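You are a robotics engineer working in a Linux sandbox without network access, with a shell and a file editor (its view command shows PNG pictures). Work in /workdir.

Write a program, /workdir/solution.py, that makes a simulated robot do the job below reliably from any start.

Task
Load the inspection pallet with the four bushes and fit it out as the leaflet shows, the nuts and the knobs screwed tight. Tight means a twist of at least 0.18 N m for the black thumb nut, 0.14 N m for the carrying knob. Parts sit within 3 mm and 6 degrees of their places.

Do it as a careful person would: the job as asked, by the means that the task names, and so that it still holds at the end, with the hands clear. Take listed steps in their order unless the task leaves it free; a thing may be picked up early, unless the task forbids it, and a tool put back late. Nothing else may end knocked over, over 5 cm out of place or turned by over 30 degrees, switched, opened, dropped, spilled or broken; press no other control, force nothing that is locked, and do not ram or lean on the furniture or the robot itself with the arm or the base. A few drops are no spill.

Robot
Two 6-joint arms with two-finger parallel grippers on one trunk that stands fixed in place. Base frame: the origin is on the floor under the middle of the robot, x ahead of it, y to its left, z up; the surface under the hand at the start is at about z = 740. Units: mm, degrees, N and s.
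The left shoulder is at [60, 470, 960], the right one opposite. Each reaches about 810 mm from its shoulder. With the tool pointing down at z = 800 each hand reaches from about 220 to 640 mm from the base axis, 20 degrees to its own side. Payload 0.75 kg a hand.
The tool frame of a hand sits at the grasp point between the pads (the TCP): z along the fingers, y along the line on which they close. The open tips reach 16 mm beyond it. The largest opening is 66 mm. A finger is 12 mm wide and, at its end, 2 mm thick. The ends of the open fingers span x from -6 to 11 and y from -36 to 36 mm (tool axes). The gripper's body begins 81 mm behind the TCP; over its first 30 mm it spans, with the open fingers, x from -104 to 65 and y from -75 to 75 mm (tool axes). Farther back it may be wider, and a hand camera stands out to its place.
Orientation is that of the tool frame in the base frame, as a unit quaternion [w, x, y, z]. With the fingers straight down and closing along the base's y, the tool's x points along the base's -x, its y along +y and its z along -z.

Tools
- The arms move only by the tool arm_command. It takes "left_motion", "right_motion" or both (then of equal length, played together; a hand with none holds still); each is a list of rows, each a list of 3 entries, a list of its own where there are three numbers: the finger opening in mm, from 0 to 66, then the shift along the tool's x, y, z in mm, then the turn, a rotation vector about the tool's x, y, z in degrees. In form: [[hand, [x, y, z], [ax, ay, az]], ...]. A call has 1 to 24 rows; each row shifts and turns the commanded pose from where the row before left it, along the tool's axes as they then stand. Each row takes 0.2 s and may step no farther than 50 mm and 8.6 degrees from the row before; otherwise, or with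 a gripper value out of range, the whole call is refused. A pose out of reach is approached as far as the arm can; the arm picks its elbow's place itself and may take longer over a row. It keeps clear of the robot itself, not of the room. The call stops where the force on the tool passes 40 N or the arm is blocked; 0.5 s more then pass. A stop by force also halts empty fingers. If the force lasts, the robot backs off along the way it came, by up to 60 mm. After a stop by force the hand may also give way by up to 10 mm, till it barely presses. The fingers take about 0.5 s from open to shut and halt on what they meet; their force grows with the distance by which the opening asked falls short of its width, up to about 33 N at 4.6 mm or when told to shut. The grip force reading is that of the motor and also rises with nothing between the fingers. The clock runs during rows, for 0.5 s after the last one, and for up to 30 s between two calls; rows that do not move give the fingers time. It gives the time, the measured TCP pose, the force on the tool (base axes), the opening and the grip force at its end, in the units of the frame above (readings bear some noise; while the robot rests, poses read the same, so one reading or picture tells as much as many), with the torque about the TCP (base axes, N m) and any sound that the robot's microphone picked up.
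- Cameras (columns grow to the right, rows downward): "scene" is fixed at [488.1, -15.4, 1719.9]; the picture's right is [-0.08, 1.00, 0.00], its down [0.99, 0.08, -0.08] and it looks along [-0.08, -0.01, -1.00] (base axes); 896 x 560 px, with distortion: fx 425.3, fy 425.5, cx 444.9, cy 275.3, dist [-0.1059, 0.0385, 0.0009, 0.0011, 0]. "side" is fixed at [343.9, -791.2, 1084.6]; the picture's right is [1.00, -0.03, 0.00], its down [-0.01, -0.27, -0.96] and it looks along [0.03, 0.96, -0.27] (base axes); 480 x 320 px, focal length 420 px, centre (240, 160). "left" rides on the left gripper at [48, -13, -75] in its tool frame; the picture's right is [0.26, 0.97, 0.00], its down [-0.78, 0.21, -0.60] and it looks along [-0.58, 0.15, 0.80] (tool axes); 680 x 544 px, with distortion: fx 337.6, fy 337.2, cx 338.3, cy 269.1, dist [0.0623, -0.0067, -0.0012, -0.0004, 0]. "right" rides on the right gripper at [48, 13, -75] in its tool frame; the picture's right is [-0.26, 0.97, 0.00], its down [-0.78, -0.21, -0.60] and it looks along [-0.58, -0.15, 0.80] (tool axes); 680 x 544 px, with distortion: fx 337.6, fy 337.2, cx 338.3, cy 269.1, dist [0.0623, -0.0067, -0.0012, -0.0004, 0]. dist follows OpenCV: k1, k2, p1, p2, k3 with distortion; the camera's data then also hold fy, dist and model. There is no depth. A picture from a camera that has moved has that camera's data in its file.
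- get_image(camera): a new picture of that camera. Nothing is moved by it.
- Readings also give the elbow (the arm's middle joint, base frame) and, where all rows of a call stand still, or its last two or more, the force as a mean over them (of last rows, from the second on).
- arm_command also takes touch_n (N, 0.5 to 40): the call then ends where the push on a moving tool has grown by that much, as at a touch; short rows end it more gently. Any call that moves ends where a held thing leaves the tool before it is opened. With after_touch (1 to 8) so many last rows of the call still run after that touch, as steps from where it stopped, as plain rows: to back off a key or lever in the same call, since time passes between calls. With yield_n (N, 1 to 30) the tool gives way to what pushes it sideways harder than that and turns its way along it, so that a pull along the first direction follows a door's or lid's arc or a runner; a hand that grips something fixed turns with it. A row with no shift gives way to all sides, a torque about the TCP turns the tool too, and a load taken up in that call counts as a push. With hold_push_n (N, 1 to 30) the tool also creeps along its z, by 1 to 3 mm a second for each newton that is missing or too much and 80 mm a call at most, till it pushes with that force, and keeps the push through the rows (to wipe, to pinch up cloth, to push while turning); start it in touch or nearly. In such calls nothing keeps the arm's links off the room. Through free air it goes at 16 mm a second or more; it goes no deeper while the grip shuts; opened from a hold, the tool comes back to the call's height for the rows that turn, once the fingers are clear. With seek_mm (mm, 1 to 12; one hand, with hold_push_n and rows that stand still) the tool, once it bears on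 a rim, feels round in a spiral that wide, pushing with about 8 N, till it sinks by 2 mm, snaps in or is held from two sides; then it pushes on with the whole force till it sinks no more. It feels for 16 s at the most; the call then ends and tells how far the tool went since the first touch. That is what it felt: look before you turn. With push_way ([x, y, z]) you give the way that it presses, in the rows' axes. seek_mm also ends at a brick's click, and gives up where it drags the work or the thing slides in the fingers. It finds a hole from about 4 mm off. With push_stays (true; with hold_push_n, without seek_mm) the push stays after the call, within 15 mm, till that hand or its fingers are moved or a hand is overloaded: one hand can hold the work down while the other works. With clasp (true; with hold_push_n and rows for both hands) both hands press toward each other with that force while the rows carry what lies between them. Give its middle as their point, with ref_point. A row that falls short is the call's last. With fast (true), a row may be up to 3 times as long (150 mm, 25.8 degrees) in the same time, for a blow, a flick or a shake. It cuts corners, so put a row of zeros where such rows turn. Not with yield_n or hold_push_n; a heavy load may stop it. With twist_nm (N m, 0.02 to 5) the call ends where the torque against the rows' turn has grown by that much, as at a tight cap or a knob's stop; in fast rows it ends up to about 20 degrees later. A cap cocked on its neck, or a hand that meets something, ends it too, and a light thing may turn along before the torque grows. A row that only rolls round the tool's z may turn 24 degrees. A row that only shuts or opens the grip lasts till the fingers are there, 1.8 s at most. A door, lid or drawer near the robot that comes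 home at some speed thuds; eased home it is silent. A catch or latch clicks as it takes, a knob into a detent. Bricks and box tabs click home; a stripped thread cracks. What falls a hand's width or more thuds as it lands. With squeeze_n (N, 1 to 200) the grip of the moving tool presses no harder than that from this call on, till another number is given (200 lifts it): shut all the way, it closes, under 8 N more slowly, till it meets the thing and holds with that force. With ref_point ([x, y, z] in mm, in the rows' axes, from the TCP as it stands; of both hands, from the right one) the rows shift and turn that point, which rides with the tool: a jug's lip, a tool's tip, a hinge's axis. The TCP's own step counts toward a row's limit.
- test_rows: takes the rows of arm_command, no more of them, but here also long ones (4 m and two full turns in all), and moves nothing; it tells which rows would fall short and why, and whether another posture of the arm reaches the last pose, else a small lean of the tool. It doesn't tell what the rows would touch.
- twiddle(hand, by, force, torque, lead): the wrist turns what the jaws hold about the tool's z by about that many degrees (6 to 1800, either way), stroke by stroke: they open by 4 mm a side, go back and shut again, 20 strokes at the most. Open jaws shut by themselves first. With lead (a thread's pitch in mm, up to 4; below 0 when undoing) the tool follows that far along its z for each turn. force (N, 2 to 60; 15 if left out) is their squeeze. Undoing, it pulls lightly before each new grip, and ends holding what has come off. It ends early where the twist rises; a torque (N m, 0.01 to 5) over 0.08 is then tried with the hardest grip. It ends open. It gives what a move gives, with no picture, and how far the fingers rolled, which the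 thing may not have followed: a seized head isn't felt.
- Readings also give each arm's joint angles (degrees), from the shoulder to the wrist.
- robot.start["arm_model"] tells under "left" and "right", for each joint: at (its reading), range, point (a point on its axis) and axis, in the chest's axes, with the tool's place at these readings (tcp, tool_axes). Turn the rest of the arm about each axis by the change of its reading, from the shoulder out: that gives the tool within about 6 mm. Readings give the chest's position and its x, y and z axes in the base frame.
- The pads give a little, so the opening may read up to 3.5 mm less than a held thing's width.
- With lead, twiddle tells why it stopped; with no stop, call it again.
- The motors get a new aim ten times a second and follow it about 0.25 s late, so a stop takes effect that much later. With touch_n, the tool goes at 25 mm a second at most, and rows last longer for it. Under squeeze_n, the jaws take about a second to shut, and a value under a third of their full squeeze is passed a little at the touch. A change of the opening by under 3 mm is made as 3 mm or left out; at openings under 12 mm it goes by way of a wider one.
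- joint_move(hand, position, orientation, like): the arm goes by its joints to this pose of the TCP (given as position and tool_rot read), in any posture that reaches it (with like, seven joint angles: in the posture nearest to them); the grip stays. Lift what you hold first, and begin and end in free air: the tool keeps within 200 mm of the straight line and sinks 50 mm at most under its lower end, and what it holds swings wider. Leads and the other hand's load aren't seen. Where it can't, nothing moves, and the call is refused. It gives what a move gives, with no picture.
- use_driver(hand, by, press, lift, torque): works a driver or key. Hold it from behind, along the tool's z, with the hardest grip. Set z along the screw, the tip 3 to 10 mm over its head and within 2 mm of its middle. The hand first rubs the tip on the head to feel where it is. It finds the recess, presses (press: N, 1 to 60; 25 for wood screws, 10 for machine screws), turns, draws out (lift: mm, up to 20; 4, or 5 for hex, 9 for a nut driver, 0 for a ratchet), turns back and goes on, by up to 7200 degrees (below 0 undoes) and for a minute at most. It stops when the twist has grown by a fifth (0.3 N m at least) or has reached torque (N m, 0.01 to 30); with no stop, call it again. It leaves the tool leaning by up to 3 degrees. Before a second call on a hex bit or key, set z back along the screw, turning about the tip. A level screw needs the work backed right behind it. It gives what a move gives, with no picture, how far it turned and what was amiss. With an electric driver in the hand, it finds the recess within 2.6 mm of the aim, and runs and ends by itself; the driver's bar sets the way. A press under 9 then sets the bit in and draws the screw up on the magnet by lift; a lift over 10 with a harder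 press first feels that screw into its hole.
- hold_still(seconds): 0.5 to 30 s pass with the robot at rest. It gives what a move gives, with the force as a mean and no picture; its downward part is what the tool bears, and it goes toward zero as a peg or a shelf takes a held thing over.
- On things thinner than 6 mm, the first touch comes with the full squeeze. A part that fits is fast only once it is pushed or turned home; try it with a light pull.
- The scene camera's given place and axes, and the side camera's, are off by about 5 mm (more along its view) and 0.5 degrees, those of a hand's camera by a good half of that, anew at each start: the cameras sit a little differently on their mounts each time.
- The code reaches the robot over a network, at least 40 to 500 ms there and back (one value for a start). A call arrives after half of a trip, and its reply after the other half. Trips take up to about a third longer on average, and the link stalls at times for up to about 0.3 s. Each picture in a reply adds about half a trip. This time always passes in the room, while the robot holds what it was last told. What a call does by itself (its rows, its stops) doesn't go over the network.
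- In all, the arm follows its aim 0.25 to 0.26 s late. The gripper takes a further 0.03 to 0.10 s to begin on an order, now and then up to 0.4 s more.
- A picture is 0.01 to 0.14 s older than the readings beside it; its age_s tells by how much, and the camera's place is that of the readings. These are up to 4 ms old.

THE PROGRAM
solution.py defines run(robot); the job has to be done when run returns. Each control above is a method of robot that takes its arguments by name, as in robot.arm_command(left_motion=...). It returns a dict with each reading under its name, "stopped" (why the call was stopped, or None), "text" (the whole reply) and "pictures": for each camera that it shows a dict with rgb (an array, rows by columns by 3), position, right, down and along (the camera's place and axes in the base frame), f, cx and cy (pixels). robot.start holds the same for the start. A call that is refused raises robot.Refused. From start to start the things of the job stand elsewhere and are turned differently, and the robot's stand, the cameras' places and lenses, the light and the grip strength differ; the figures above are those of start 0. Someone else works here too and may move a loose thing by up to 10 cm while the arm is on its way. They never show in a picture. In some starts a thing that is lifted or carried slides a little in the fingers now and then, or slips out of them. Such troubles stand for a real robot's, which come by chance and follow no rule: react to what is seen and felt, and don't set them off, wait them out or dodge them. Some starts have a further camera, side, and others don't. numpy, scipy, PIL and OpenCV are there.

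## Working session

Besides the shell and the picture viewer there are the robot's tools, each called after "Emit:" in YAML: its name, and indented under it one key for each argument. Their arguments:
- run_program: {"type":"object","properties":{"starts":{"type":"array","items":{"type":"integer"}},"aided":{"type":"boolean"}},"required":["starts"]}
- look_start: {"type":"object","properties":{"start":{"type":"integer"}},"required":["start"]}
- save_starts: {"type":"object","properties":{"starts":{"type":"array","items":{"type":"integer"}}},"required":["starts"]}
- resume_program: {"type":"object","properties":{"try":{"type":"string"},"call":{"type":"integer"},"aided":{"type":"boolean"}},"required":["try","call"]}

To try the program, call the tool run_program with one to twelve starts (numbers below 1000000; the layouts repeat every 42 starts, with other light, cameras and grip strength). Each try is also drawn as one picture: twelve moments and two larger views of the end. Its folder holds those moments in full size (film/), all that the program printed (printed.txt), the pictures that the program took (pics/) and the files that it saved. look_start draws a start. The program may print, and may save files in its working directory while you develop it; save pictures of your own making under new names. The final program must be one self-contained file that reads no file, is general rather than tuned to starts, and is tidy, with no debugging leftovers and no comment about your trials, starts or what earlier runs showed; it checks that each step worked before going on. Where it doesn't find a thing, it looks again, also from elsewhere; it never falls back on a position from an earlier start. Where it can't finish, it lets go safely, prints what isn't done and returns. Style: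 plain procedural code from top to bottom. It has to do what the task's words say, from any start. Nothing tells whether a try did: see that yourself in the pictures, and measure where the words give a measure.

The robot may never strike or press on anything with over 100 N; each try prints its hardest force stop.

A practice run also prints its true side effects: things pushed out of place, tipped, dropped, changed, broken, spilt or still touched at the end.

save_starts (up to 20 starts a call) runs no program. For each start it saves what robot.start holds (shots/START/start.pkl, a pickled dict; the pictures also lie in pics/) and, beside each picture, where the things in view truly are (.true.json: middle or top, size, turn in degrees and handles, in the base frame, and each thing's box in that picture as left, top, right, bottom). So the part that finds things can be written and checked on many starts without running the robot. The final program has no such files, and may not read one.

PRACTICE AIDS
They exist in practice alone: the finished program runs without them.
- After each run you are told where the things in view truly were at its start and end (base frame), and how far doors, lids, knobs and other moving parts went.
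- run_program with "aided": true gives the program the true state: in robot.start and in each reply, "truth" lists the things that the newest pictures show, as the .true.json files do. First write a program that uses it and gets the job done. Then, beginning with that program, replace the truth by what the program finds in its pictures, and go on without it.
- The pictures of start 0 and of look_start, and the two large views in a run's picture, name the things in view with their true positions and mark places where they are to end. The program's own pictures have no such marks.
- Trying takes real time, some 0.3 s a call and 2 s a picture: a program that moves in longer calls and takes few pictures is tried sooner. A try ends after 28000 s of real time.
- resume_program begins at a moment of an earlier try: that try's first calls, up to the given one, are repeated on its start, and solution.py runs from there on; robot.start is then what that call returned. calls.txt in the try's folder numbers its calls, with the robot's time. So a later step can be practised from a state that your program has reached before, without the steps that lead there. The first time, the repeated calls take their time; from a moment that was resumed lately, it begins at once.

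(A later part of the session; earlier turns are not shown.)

```bash
cd /workdir; cat src/70_handling.py src/80_run.py
```

```text
# ---------------------------------------------------------------- taking and fitting parts

def use_arm(job, arm):
    for other in job["arms"]:
        if other is not arm:
            park(other)
    if not arm["sighted"]:
        sight_pallet(job, arm)


def take(job, plan):
    """Grip the part and lift it."""
    arm, part = plan["arm"], plan["part"]
    kind = part["kind"]
    clear = PARTS[kind]["top"] - plan["height"] + 14
    across = plan["take"] - heading(part["pose"][:, 0])

    def goal(above):
        return grip_pose(part["pose"], plan["height"] + above, heading(part["pose"][:, 0]) + across, plan["lean"])

    arm["opening"] = min(plan["width"] + 26, 66)
    travel(arm, shifted(goal(clear + 12), -28 * goal(0)[:3, 2]))
    if not track_part(hand_view(arm), part, 6, 40):
        raise Trouble(f"the {kind} is not where it was")
    arm["opening"] = plan["width"] + 12
    steer(arm, goal(clear), 8)
    if not track_part(hand_view(arm), part, 1.5, 6):
        raise Trouble(f"the {kind} is not where it was")
    settle(arm, goal(clear), 2.5, 8)
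    steer(arm, goal(3), 4)
    for _ in range(4):
        settle(arm, goal(0), 1.0, 1.5)
        set_grip(arm, 0)
        if norm(miss_of(arm, goal(-0.5))) < 3 and -4.5 < reading(arm, "opening") - plan["width"] < 2:
            break
        set_grip(arm, plan["width"] + 12)
    else:
        raise Trouble(f"the fingers did not close on the {kind}")
    in_hand = inv(true_pose(arm)) @ part["pose"]
    in_hand[1, 3] -= carry(in_hand, (0, 0, plan["height"]))[1]
    arm["held"] = dict(plan, kind=kind, pose=in_hand)
    job["loose"] = [other for other in job["loose"] if other is not part]
    follow(arm, line_to(arm, raised(true_pose(arm), 22), 4))


def holding_pose(arm, target, yaw):
    """The tool pose that sets the held part upright at the target, with the fingers heading about this way."""
    in_hand = arm["held"]["pose"]
    spin = wrapped(yaw + 90 - heading((target @ inv(in_hand))[:, 1]))
    if arm["held"]["kind"] == "clamp":
        spin = 180 * round(spin / 180)
    return target @ upright(0, 0, 0, spin) @ inv(in_hand)


def lower(arm, goal):
    """Lower the held part over the goal until it bears on something."""
    across = miss_of(arm, goal) * (1, 1, 0)
    path = [fine_joints(arm, across - (0, 0, depth)) for depth in np.arange(1.5, 8, 1.5)]
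    path += [joints_for(arm, raised(true_pose(arm, path[-1]), -depth)) for depth in np.arange(1.5, 40, 1.5)]
    aims = aims_for(arm, path)
    for first in range(0, len(aims), 2):
        before = working_point(arm)[2]
        play(arm, aims[first:first + 2])
        log('    down', first * 1.5 + 3, -miss_of(arm, goal), state(arm))  # DBG
        if reading(arm, "ft_force")[2] > (4.5 if before - working_point(arm)[2] < 0.8 else 9):
            return


def put(job, arm, seat, yaw):
    """Bring the held part over the seat, line it up by the pictures and lower it in; where it sticks, try again."""
    kind, entry = seat["kind"], seat["entry"]

    def goal(above):
        return raised(holding_pose(arm, seat_pose(job, seat), yaw), above)

    def look():
        view = hand_view(arm)
        track_held(arm, view)
        return track_pallet(job, arm, view)

    travel(arm, goal(entry + 32))
    if not look() and entry:
        raise Trouble("the pallet is not where it was")
    steer(arm, goal(entry + 10))
    for offset in np.vstack([np.zeros((2, 3)), 0.9 * ring(4), 1.6 * ring(6)]):
        look()
        steer(arm, shifted(goal(entry + 5), offset))
        settle(arm, shifted(goal(entry + 3.5), offset), 0.5)
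        lower(arm, shifted(goal(0), offset))
        look()
        above = -miss_of(arm, goal(0))[2]
        log('S put', D['n'], kind, offset, 'above %.1f' % above, truth_near(job, seat))  # DBG
        if kind in THREADS and entry:
            if above < entry - 1 and start_thread(job, arm, seat):
                return
        elif above < 3 or not entry:
            return
        steer(arm, raised(true_pose(arm), entry + 8 - above), 3)
    raise Trouble(f"the {kind} does not go in")


def let_go(arm):
    """Take the push off and open the fingers."""
    follow(arm, [arm["joints"]], 0)
    set_grip(arm, arm["held"]["width"] + 12)
    arm["held"], arm["point"] = None, PINCH


# ---------------------------------------------------------------- screwing

def stance(arm):
    """The heading and the lean of the tool."""
    pose = true_pose(arm)
    ahead = heading(pose[:3, 3] - SHOULDER[arm["name"]])
    return np.array([ahead + wrapped(heading(pose[:, 1]) - 90 - ahead), -np.degrees(np.arcsin(pose[2, 0]))])


def felt_twist(arm):
    """The twist about the upright that the wrist's last motor works against."""
    axis = true_pose(arm)[:3, 2]
    return reading(arm, "wrist_torque") @ axis / axis[2]


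def stroke(arm, centre, angle, step, push=0.0):
    """Turn what the fingers hold clockwise about the upright through the centre, following the thread down."""
    begin, whole = true_pose(arm), np.array([0, 0, -PITCH * angle / 360, 0, 0, -angle])
    shares = np.linspace(0, 1, int(angle / step) + 2)[1:]
    follow(arm, [joints_for(arm, twist(whole * share, centre) @ begin) for share in shares], 0, push)


def start_thread(job, arm, seat):
    """Turn the held part on its stud and tell, by a light pull, whether the thread has taken."""
    yaw, lean = stance(arm)
    last = plan_strokes(job, arm, seat, [max(lean, 0)])[2]
    stroke(arm, working_point(arm), max(yaw - last, 50), 4, 3.0)
    log('S first', D['n'], yaw - last, state(arm), truth_near(job, seat))  # DBG
    before = working_point(arm)[2]
    follow(arm, [fine_joints(arm, (0, 0, 5))], 0)
    log('S pull', D['n'], working_point(arm)[2] - before, state(arm), truth_near(job, seat))  # DBG
    return working_point(arm)[2] - before < 2.5


def regrip(job, arm, seat, part, goal):
    """Swing the open fingers back round a threaded part to this heading and lean, look at it and grip it again."""
    height, _, width, _ = PARTS[part["kind"]]["grips"][0]
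    count = int(np.abs(goal - stance(arm)).max() / (8 - goal[1] / 20)) + 2
    way = [stance(arm)] + list(np.linspace(stance(arm), goal, count))
    follow(arm, [joints_for(arm, grip_pose(part["pose"], height + 6, *each)) for each in way])
    view = hand_view(arm)
    track_pallet(job, arm, view)
    part["pose"] = raised(seat_pose(job, seat), part["above"])
    if track_part(view, part, 1.5, 6):
        part["above"] = np.clip((part["above"] + (part["pose"] - seat_pose(job, seat))[2, 3]) / 2, 0, seat["entry"])
    settle(arm, grip_pose(part["pose"], height, *goal), 1.2)
    set_grip(arm, 0)
    if not -4.5 < reading(arm, "opening") - width < 2:
        raise Trouble(f"the fingers did not close on the {part['kind']}")


def screw_down(job, arm, seat):
    kind = seat["kind"]
    lean, first, last = plan_strokes(job, arm, seat, LEANS)
    log('S strokes', lean, first - last)  # DBG
    part = {"kind": kind, "above": THREADS[kind]["start"], "pose": raised(seat_pose(job, seat), THREADS[kind]["start"])}
    pieces = int((first - last) / 130) + 1
    turned, firm = 0, False
    while not firm:
        if turned > 360 * 12:
            raise Trouble(f"the {kind} does not tighten")
        regrip(job, arm, seat, part, (first, lean))
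        for _ in range(pieces):
            stroke(arm, part["pose"][:3, 3], (first - last) / pieces, 8 - lean / 20)
            turned += (first - last) / pieces
            log('S run', D['n'], round(turned), 'tw %.2f' % felt_twist(arm), 'above %.1f' % part['above'], state(arm), truth_near(job, seat))  # DBG
            if felt_twist(arm) > 0.08:
                stroke(arm, part["pose"][:3, 3], 4, 1)
                firm = felt_twist(arm) > 0.08
                if firm:
                    break
        set_grip(arm, PARTS[kind]["grips"][0][2] + 14)
    for _ in range(3):
        regrip(job, arm, seat, part, ((first + last) / 2 + 15, lean))
        for _ in range(4):
            stroke(arm, part["pose"][:3, 3], 8, 0.4)
            twists = [felt_twist(arm)]
            for _ in range(2):
                take_reply(arm, job["robot"].hold_still(seconds=0.5))
                twists.append(felt_twist(arm))
            log('S tight', D['n'], np.array(twists), state(arm), truth_near(job, seat))  # DBG
        set_grip(arm, PARTS[kind]["grips"][0][2] + 14)


# ---------------------------------------------------------------- the job

def begin(robot):
    job = new_job(robot)
    job["open"] = [{"kind": kind, "place": upright(x, y, part["level"], 90), "entry": part["entry"]}
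                   for kind, part in PARTS.items() for x, y in part["seats"]]
    for arm in job["arms"]:
        find_mount(arm, robot.start["pictures"][arm["name"]])
    survey(job)
    for arm in job["arms"]:
        use_arm(job, arm)
    return job


def fit_next(job):
    kind = job["open"][0]["kind"]
    plan = next((arm["held"] for arm in job["arms"] if arm["held"]), None) or plan_part(job, kind)
    arm, seat = plan["arm"], plan["seat"]
    use_arm(job, arm)
    if not arm["held"]:
        take(job, plan)
    put(job, arm, seat, plan["put"])
    let_go(arm)
    part = {"kind": kind, "pose": seat_pose(job, seat)}
    if "then" in plan:
        job["loose"].append(part)
    else:
        job["open"] = [other for other in job["open"] if other is not seat]
        job["fitted"].append(seat)
        if kind in THREADS:
            screw_down(job, arm, seat)
    steer(arm, raised(true_pose(arm), PARTS[kind]["top"] - plan["height"] + 22))
    view = hand_view(arm)
    track_pallet(job, arm, view)
    track_part(view, part, 1.5, 6)
    log('S done', D['n'], kind, (inv(seat_pose(job, seat)) @ part['pose'])[:3, 3], truth_near(job, seat))  # DBG


def run(robot):
    job = begin(robot)
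    troubles = 0
    while job["open"] and troubles < 6:
        try:
            fit_next(job)
        except Trouble as trouble:
            print(trouble)
            log('S TROUBLE', D['n'], trouble)  # DBG
            troubles += 1
            for arm in job["arms"]:
                if arm["held"] and reading(arm, "opening") < arm["held"]["width"] - 6:
                    arm["held"], arm["point"] = None, PINCH
                if not arm["held"] and arm["opening"] == 0:
                    set_grip(arm, reading(arm, "opening") + 14)
            survey(job)
            kind = job["open"][0]["kind"]  # DBG
            if not any(p["kind"] == kind for p in job["loose"]) and not any(a["held"] for a in job["arms"]):  # DBG
                job["open"] = [s for s in job["open"] if s["kind"] != kind]  # DBG
    for arm in job["arms"]:
        park(arm)
```

```bash
cd /workdir; cat src/20_edges.py src/30_bench.py
```

```text
# ---------------------------------------------------------------- fitting shapes to pictures

def view_of(picture, pose=None):
    """A picture with its lens and the camera's pose (columns: right, down, along)."""
    if pose is None:
        pose = frame(picture["position"], np.array([picture[k] for k in ("right", "down", "along")]).T)
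    return {"pose": pose, "rgb": cv2.GaussianBlur(picture["rgb"].astype(np.float32), (0, 0), 0.7),
            "focal": np.array([picture["f"], picture.get("fy", picture["f"])]),
            "centre": np.array([picture["cx"], picture["cy"]]), "dist": picture.get("dist", np.zeros(5)),
            "hidden": np.zeros(picture["rgb"].shape[:2], np.uint8)}


def project(view, points):
    local = (np.asarray(points, float) - view["pose"][:3, 3]) @ view["pose"][:3, :3]
    depth = np.maximum(local[..., 2], 0.55 * np.hypot(local[..., 0], local[..., 1]) + 1e-6)
    x, y = local[..., 0] / depth, local[..., 1] / depth
    k1, k2, p1, p2, k3 = view["dist"]
    r = x * x + y * y
    gain = 1 + r * (k1 + r * (k2 + r * k3))
    bent = np.stack([x * gain + 2 * p1 * x * y + p2 * (r + 2 * x * x),
                     y * gain + 2 * p2 * x * y + p1 * (r + 2 * y * y)], -1)
    return bent * view["focal"] + view["centre"]


def sample(image, pixels, outside=0):
    return cv2.remap(image, pixels.astype(np.float32), None, cv2.INTER_LINEAR,
                     borderMode=cv2.BORDER_CONSTANT, borderValue=outside)


def blot(mask, view, points, margin=2):
    """Mark the outline round the points in the mask."""
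    hull = cv2.convexHull(project(view, points).round().astype(np.int32))
    cv2.fillConvexPoly(mask, hull, 255)
    cv2.polylines(mask, [hull], True, 255, 2 * margin)


def edges(points, along, outward, channel, signed=True):
    """Edge samples as rows: point, tangent, outward way, channel that falls outwards, whether it must fall."""
    columns = [np.broadcast_to(np.asarray(c, float), np.shape(points)) for c in (points, along, outward, channel)]
    return np.hstack(columns + [np.full((len(points), 1), float(signed))])


def circle_edges(centre, radius, channel, count=36, signed=True):
    out = ring(count)
    return edges(centre + radius * out, np.cross((0, 0, 1), out), out, channel, signed)


def line_edges(start, end, outward, channel, count, signed=True):
    way = np.subtract(end, start)
    return edges(start + np.outer((np.arange(count) + 0.5) / count, way), way / norm(way), outward, channel, signed)


def flank_edges(foot, radius, height, eye, channel, count):
    """The two flanks of an upright cylinder as the eye sees them."""
    towards = (eye - foot) * (1, 1, 0)
    far = max(norm(towards), radius + 0.1)
    sides = []
    for sign in (1, -1):
        out = turn((0, 0, sign * np.degrees(np.arccos(radius / far)))) @ towards / max(norm(towards), 1e-6)
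        sides.append(line_edges(foot + radius * out, foot + radius * out + (0, 0, height), out, channel, count))
    return np.vstack(sides)


def moved_edges(pose, model):
    axes = pose[:3, :3].T
    return np.hstack([carry(pose, model[:, :3]), model[:, 3:6] @ axes, model[:, 6:9] @ axes, model[:, 9:]])


def solid(kind, points):
    """Whether points, in the part's frame, lie inside it."""
    if kind == "clamp":
        return (np.abs(points - (0, 0, 5)) < (24.7, 8.7, 4.8)).all(-1)
    radius, height = np.array(PROFILE[kind]).T
    return norm(points[..., :2], axis=-1) < np.interp(points[..., 2], height, radius, left=0, right=0) - 0.15


def unblocked(kind, model, eye, outline):
    """The samples that the part itself does not hide; with outline, only those on its silhouette."""
    rays = eye - model[:, :3]
    rays /= norm(rays, axis=1)[:, None]
    steps = np.geomspace(1.0, 40, 16)
    steps = np.r_[steps, -steps] if outline else steps
    return model[~solid(kind, model[:, None, :3] + steps[:, None] * rays[:, None]).any(1)]


def part_edges(kind, eye, lowest=-99):
    """The edges of a part that show from the eye, both in the part's frame."""
    up = np.array([0.0, 0.0, 1.0])
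    outline, inner = [], []
    if kind == "clamp":
        for sign in (1, -1):
            for z in (0.2, 9.8):
                outline.append(line_edges((-22, 8.8 * sign, z), (22, 8.8 * sign, z), (0, sign, z - 5), RED, 24))
                outline.append(line_edges((24.8 * sign, -6.5, z), (24.8 * sign, 6.5, z), (sign, 0, z - 5), RED, 14))
        inner.append(circle_edges(9.8 * up, BORE["clamp"], -RED, 28))
    elif kind == "ball":
        towards = eye - BALL_Z * up
        far = norm(towards)
        facing = Rotation.align_vectors([towards], [up])[0].as_matrix()
        limb = circle_edges(up * BALL_R ** 2 / far, BALL_R * np.sqrt(1 - (BALL_R / far) ** 2), LIGHT, 56, lowest == 0)
        outline.append(moved_edges(frame(BALL_Z * up, facing), limb))
        radius, height = PROFILE[kind][4]
        inner.append(circle_edges(height * up, radius, LIGHT, 44, lowest == 0))
        inner.append(circle_edges(0 * up, radius, LIGHT, 36, signed=False))
        if lowest < 0:
            radius, height = PROFILE[kind][1]
            outline.append(circle_edges(height * up, radius, LIGHT, 28, signed=False))
    elif kind == "bush":
        inner.append(circle_edges(21.9 * up, 21.9, LIGHT, 72, signed=False))
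        inner.append(circle_edges(22 * up, BORE["bush"], -LIGHT, 40))
        outline.append(circle_edges(0.1 * up, 21.9, LIGHT, 72, signed=False))
    else:
        channel = {"mandrel": BLUE, "knob": YELLOW, "nut": -LIGHT}[kind]
        profile = [step for step in PROFILE[kind] if step[1] >= max(lowest, 0)]
        for radius, height in profile:
            outline.append(circle_edges(height * up, radius, channel, int(4 * radius)))
        for (radius, low), (next_radius, high) in zip(profile, profile[1:]):
            if radius == next_radius:
                outline.append(flank_edges(low * up, radius, high - low, eye, channel, int(0.7 * (high - low)) + 1))
        if kind == "nut":
            inner.append(circle_edges(14 * up, BORE["nut"], -LIGHT, 24))
        else:
            inner += [circle_edges(profile[i][1] * up, profile[i][0], LIGHT, 36, signed=False)
                      for i in ((-1, -4) if kind == "mandrel" else (-1, -2))]
    seen = [unblocked(kind, np.vstack(group), eye, group is outline) for group in (outline, inner) if group]
    if outline and kind != "ball":
        rim = seen[0]
        across = np.cross(rim[:, 3:6], eye - rim[:, :3])
        middle = (0, 0, 5) if kind == "clamp" else rim[:, :3] * up
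        rim[:, 6:9] = across * np.sign((across * (rim[:, :3] - middle)).sum(1))[:, None] / norm(across, axis=1)[:, None]
    return np.vstack(seen)


def edge_pixels(view, model, hidden):
    """Where the samples fall in the picture, their outward normals there and whether they can be seen."""
    at = project(view, model[:, :3])
    along = project(view, model[:, :3] + 0.1 * model[:, 3:6]) - at
    normal = along[:, ::-1] * (1, -1) / (norm(along, axis=1)[:, None] + 1e-12)
    normal *= np.sign(((project(view, model[:, :3] + 0.1 * model[:, 6:9]) - at) * normal).sum(1))[:, None]
    inside = ((at > 4) & (at < np.array(hidden.shape[::-1]) - 5)).all(1)
    return at, normal, inside & (sample(hidden, at[None], 255)[0] == 0)


def find_edges(view, model, at, normal, reach, hidden):
    """For each sample, the offset along its normal of the likeliest edge within reach, and its strength."""
    steps = np.arange(-reach - 1.5, reach + 1.6, 0.5)
    line = at[:, None] + steps[:, None] * normal[:, None]
    side = (normal[:, ::-1] * (1, -1))[:, None]
    line = np.clip(line, 1, np.array(hidden.shape[::-1]) - 2)
    colours = sum(sample(view["rgb"], line + k * side) for k in (-1, 0, 1)) / 3
    change = colours[:, :-2] - colours[:, 2:]
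    fall = np.where(model[:, 12:] > 0, (change * model[:, None, 9:12]).sum(-1), np.sqrt((change ** 2).mean(-1)))
    before, here, after = fall[:, :-2], fall[:, 1:-1], fall[:, 2:]
    peak = (here >= before) & (here > after) & (sample(hidden, line[:, 2:-2], 255) == 0)
    merit = peak * np.maximum(here, 0) / (np.abs(here) + 8) * np.exp(-0.5 * (steps[2:-2] / reach) ** 2)
    pick = np.arange(len(at)), merit.argmax(1)
    fine = 0.25 * (before[pick] - after[pick]) / np.minimum(before[pick] - 2 * here[pick] + after[pick], -1e-6)
    return steps[2:-2][pick[1]] + np.clip(fine, -0.5, 0.5), here[pick] * peak[pick]


def fit_edges(view, shape, pose, pivot, spread, hidden, change=np.zeros(6), reaches=(9, 6, 4, 2.5, 2, 2)):
    """Move a shape from its expected pose onto the edges in the picture.

    shape(eye) gives the samples in the shape's frame; spread is the covariance of the twist about the pivot.
    """
    prior = inv(spread)
    result = {"pose": pose, "change": change, "spread": spread, "hits": 0, "share": 0.0, "merit": -1e9}
    for reach in reaches:
        now = twist(change, pivot) @ pose
        model = moved_edges(now, shape(carry(inv(now), view["pose"][:3, 3])))
        if len(model) < 12:
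            return result
        at, normal, seen = edge_pixels(view, model, hidden)
        if seen.sum() < 12:
            return result
        model, at, normal = model[seen], at[seen], normal[seen]
        offset, strength = find_edges(view, model, at, normal, reach, hidden)
        slope = np.stack([((project(view, model[:, :3] + 0.05 * e) - at) * normal).sum(1) / 0.05
                          for e in np.eye(3)], 1)
        slope = np.hstack([slope, np.radians(np.cross(model[:, :3] - pivot - change[:3], slope))])
        trust = np.clip((strength - 1.0) / 4, 0, 1)
        step = np.zeros(6)
        for scale in (1.0, 0.5, 0.3, 0.25):
            miss = offset - slope @ step
            weight = trust / (1 + (miss / (scale * reach)) ** 2) ** 2 / max(0.8, 0.3 * reach) ** 2
            knowledge = (slope.T * weight) @ slope + prior
            step = np.linalg.solve(knowledge, slope.T @ (weight * offset) - prior @ change)
        change = change + step
    hits = (np.abs(offset - slope @ step) < 1.0) & (strength > 2.0)
    return {"pose": twist(change, pivot) @ pose, "change": change, "spread": inv(knowledge),
            "marks": (at + offset[:, None] * normal, hits, at, normal),  # DBG
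            "hits": int(hits.sum()), "share": hits.mean(), "merit": hits.sum() - 0.5 * change @ prior @ change}


def best_fit(view, shape, pose, pivot, spread, hidden, tries, enough, reaches=(9, 6, 4, 2.5, 2, 2)):
    """The best of several fits begun at scattered poses; ends early once enough of the samples lie on edges."""
    begins = np.random.default_rng(0).multivariate_normal(np.zeros(6), spread, tries)
    begins *= np.linspace(0, 1.2, tries)[:, None] ** 0.5
    best = None
    for count, begin in enumerate(begins):
        fit = fit_edges(view, shape, pose, pivot, spread, hidden, begin, reaches)
        if best is None or fit["merit"] > best["merit"]:
            best = fit
        if best["share"] >= enough and count >= tries // 5:
            break
    return best


def finger_edges(opening):
    """The outline of the two fingers, in the tool frame."""
    lines = []
    for side in (1, -1):
        def corner(x, y, z):
            return np.array([x, side * (opening / 2 + y), z])
        lines += [line_edges(corner(-19.8, 5.04, -34.5), corner(-2.84, 0.28, 12.7), (-1, -side, 0), -LIGHT, 24),
                  line_edges(corner(-0.8, 0, TIP_Z), corner(7, 0, TIP_Z), (0, 0, 1), -LIGHT, 10),
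                  line_edges(corner(8.4, 2.75, 13.7), corner(14.4, 15.9, -16.4), (1, side, 0), -LIGHT, 24)]
    return np.vstack(lines)


def finger_points(opening, side):
    """Points all over the edges of one finger, in the tool frame."""
    heights = np.arange(TIP_Z, -66, -3.0)
    back, front, inner, outer = (np.interp(-heights, -FINGER[:, 0], column) for column in FINGER[:, 1:].T)
    return np.vstack([np.stack([x, side * (opening / 2 + y), heights], 1)
                      for x in np.linspace(back, front, 6) for y in (inner, (inner + outer) / 2, outer)])


def part_points(kind, lowest=-99):
    """Points all round a part, in its own frame."""
    if kind == "clamp":
        return np.array([(x, y, z) for x in range(-25, 26, 5) for y in (-9, 0, 9) for z in (0, 10)], float)
    return np.vstack([radius * ring(16) + (0, 0, height) for radius, height in PROFILE[kind] if height >= lowest])


def pallet_edges(_eye):
    """The rim of the pallet's top and of its holes."""
    lines = [circle_edges((x, y, 0), radius, LIGHT, 24)
             for holes, radius in ((MANDREL_HOLES, 6.5), (BALL_HOLES, 5.45)) for x, y in holes]
    for sign in (1, -1):
        lines.append(line_edges((-113, 69.1 * sign, 0), (113, 69.1 * sign, 0), (0, sign, 0), -LIGHT, 70))
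        lines.append(line_edges((117.1 * sign, -65, 0), (117.1 * sign, 65, 0), (sign, 0, 0), -LIGHT, 42))
    return np.vstack(lines)


# ---------------------------------------------------------------- finding things on the bench

CELL, PLAN_Z = 2.0, 755.0
GRID = np.stack(np.meshgrid(np.arange(160, 960, CELL), np.arange(-800, 600, CELL), [PLAN_Z], indexing="ij"), -1)[:, :, 0]


def cells_of(points):
    """Column and row of points in the plan of the bench."""
    return (np.asarray(points, float)[..., 1::-1] - GRID[0, 0, 1::-1]) / CELL


def disc(radius):
    return cv2.getStructuringElement(cv2.MORPH_ELLIPSE, (2 * int(round(radius / CELL)) + 1,) * 2)


def morph(mask, operation, radius):
    return cv2.morphologyEx(mask.astype(np.uint8), operation, disc(radius)) > 0


def at_height(view, cell, height):
    """The point at this height that the plan shows in the cell."""
    eye = view["pose"][:3, 3]
    point = GRID[0, 0] + (CELL * cell[1], CELL * cell[0], 0)
    return eye + (point - eye) * (height - eye[2]) / (PLAN_Z - eye[2])


def colour_plan(view):
    """The bench from above, sorted into masks by colour; colours are judged against the green bench top."""
    pixels = project(view, GRID)
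    seen = morph(sample(view["hidden"], pixels, 255) == 0, cv2.MORPH_ERODE, 4)
    level = np.log(sample(view["rgb"], pixels) + 8)
    tint = cv2.blur(level @ (-0.5, 1, -0.5), (3, 3))
    tint -= np.percentile(cv2.medianBlur(tint.astype(np.float32), 5)[seen], 88)
    bench = morph(seen & (np.abs(tint) < 0.02), cv2.MORPH_OPEN, 8)
    for _ in range(2):
        sums = cv2.resize(np.dstack([level, np.ones_like(tint)]) * bench[..., None], None, fx=0.25, fy=0.25,
                          interpolation=cv2.INTER_AREA)
        sums = cv2.GaussianBlur(sums, (0, 0), 5) + 0.05 * cv2.GaussianBlur(sums, (0, 0), 15) + 1e-3 * sums.mean((0, 1))
        excess = level - cv2.resize(sums[..., :3] / (sums[..., 3:] + 1e-12), tint.shape[::-1])
        bench = morph(seen & (np.abs(tint) < 0.025) & (np.abs(excess[..., 1] + 0.1) < 0.3), cv2.MORPH_OPEN, 4)
    red = seen & (excess @ RED > 0.5)
    blue = seen & (excess @ BLUE > 0.35)
    yellow = seen & (excess @ YELLOW > 0.3) & (tint > 0.03)
    plain = seen & ~red & ~blue & ~yellow
    return {"bench": bench, "seen": seen, "shade": excess.mean(2) * seen, "red": red, "blue": blue, "yellow": yellow,
            "white": plain & (excess[..., 0] > 0.2), "dark": plain & (tint + 0.04 * excess[..., 1] < -0.05) & (excess[..., 1] < 0)}


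def outline_mask(contour):
    return cv2.fillPoly(np.zeros(GRID.shape[:2], np.uint8), [np.round(contour).astype(np.int32)], 1) > 0


def contours_of(mask):
    return cv2.findContours(mask.astype(np.uint8), cv2.RETR_EXTERNAL, cv2.CHAIN_APPROX_NONE)[0]


def slab_mask(pose, size, margin=0.0):
    return outline_mask(cells_of(carry(pose, (np.r_[size, 0] / 2 + margin) * np.sign(ring(4)))))


def bench_top(plan):
    """The bench with all that stands on it."""
    wide = [c for c in contours_of(morph(plan["bench"], cv2.MORPH_CLOSE, 14)) if cv2.contourArea(c) * CELL ** 2 > 30000]
    return outline_mask(cv2.convexHull(np.vstack(wide))) if wide else plan["bench"]


def find_slab(view, plan, size, matter):
    """The pose of a plate of this size that has bench top round it, and how well it matches (up to 1)."""
    inside = cv2.blur(matter.astype(np.float32) - plan["bench"], (3, 3))
    outside = cv2.blur(plan["bench"].astype(np.float32), (3, 3))
    box = (np.array(size) / CELL).astype(int) | 1
    best = (-1.0, None)
    for angle in np.arange(-90, 90, 1.5):
        warp = cv2.getRotationMatrix2D(np.array(inside.shape[::-1]) / 2, angle, 1) + [(0, 0, 0), (0, 0, 150)]
        within, around = (cv2.warpAffine(image, warp, (700, 700)) for image in (inside, outside))
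        band = (cv2.boxFilter(around, -1, box + 10, normalize=False)
                - cv2.boxFilter(around, -1, box, normalize=False)) / ((box + 10).prod() - box.prod())
        _, score, _, cell = cv2.minMaxLoc(0.65 * cv2.blur(within, box) + 0.35 * band)
        if score > best[0]:
            middle = at_height(view, cv2.invertAffineTransform(warp) @ (*cell, 1), (TABLE + DECK) / 2)
            best = score, upright(middle[0], middle[1], DECK, -90 - angle)
    return best[1], best[0]


def find_boards(matter):
    """The outlines of large things, such as the leaflet."""
    return [cv2.convexHull(c)[:, 0] for c in contours_of(morph(morph(matter, cv2.MORPH_CLOSE, 2), cv2.MORPH_OPEN, 34))
            if cv2.contourArea(c) * CELL ** 2 > 9000]


def foot_of(view, outline):
    """The side of an outline that faces the robot: a pose at its middle, x pointing inwards, and its width."""
    corners = np.array([at_height(view, c, TABLE) for c in cv2.approxPolyDP(outline, 2, True)[:, 0]])
    best = (-np.inf,)
    for one, other in zip(corners, np.roll(corners, 1, 0)):
        inwards = np.cross((0, 0, 1), other - one)
        inwards *= np.sign(inwards @ (corners.mean(0) - one))
        if inwards[0] > best[0]:
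            best = inwards[0], upright(*(one + other) / 2, heading(inwards)), norm(inwards) + 60
    return best[1:]


def find_parts(view, plan, barred, on_rack):
    """Blobs that have the colour and size of a part, each with its kind, its pose and a measure of doubt."""
    found = []
    for kind, (colour, least, most, width, height) in LOOKS.items():
        mask = plan[colour] & ~barred
        if colour in ("white", "dark"):
            filled = cv2.drawContours(np.zeros(mask.shape, np.uint8),
                                      [c for c in contours_of(mask) if len(c) < 200], -1, 1, -1) > 0
            mask = morph((mask | filled) & (on_rack == (kind == "ball")), cv2.MORPH_OPEN, 4 if kind == "ball" else 8)
        for contour in contours_of(mask):
            moments = cv2.moments(contour)
            area = (moments["m00"] + len(contour) / 2) * CELL ** 2
            sides = (np.sort(cv2.minAreaRect(contour)[1]) + 1) * CELL
            if not least < area < most or abs(sides[0] - width) > 9 or sides[1] > 70:
                continue
            cell = np.array([moments["m10"], moments["m01"]]) / moments["m00"]
            yaw = 90 - np.degrees(0.5 * np.arctan2(2 * moments["mu11"], moments["mu20"] - moments["mu02"]))

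            def around(image, radius):
                return sample(image.astype(np.float32), (cell + ring(24)[:, :2] * radius / CELL)[None])[0]

            doubt = abs(sides[0] - width) / 8 + 1 - around(plan["bench"] | on_rack, sides[1] / 2 + 9).mean()
            if kind == "bush":
                doubt += 2 * np.clip(0.3 - around(plan["shade"], 16).min() + around(plan["shade"], 5).max(), 0, 1)
            if kind == "nut" and around(plan["bench"], 22).mean() < 0.4:
                continue
            ground = DECK - 1 if around(on_rack, 0).any() else TABLE
            x, y, _ = at_height(view, cell, ground + height)
            found.append({"kind": kind, "pose": upright(x, y, ground, yaw), "doubt": doubt})
    return found
```

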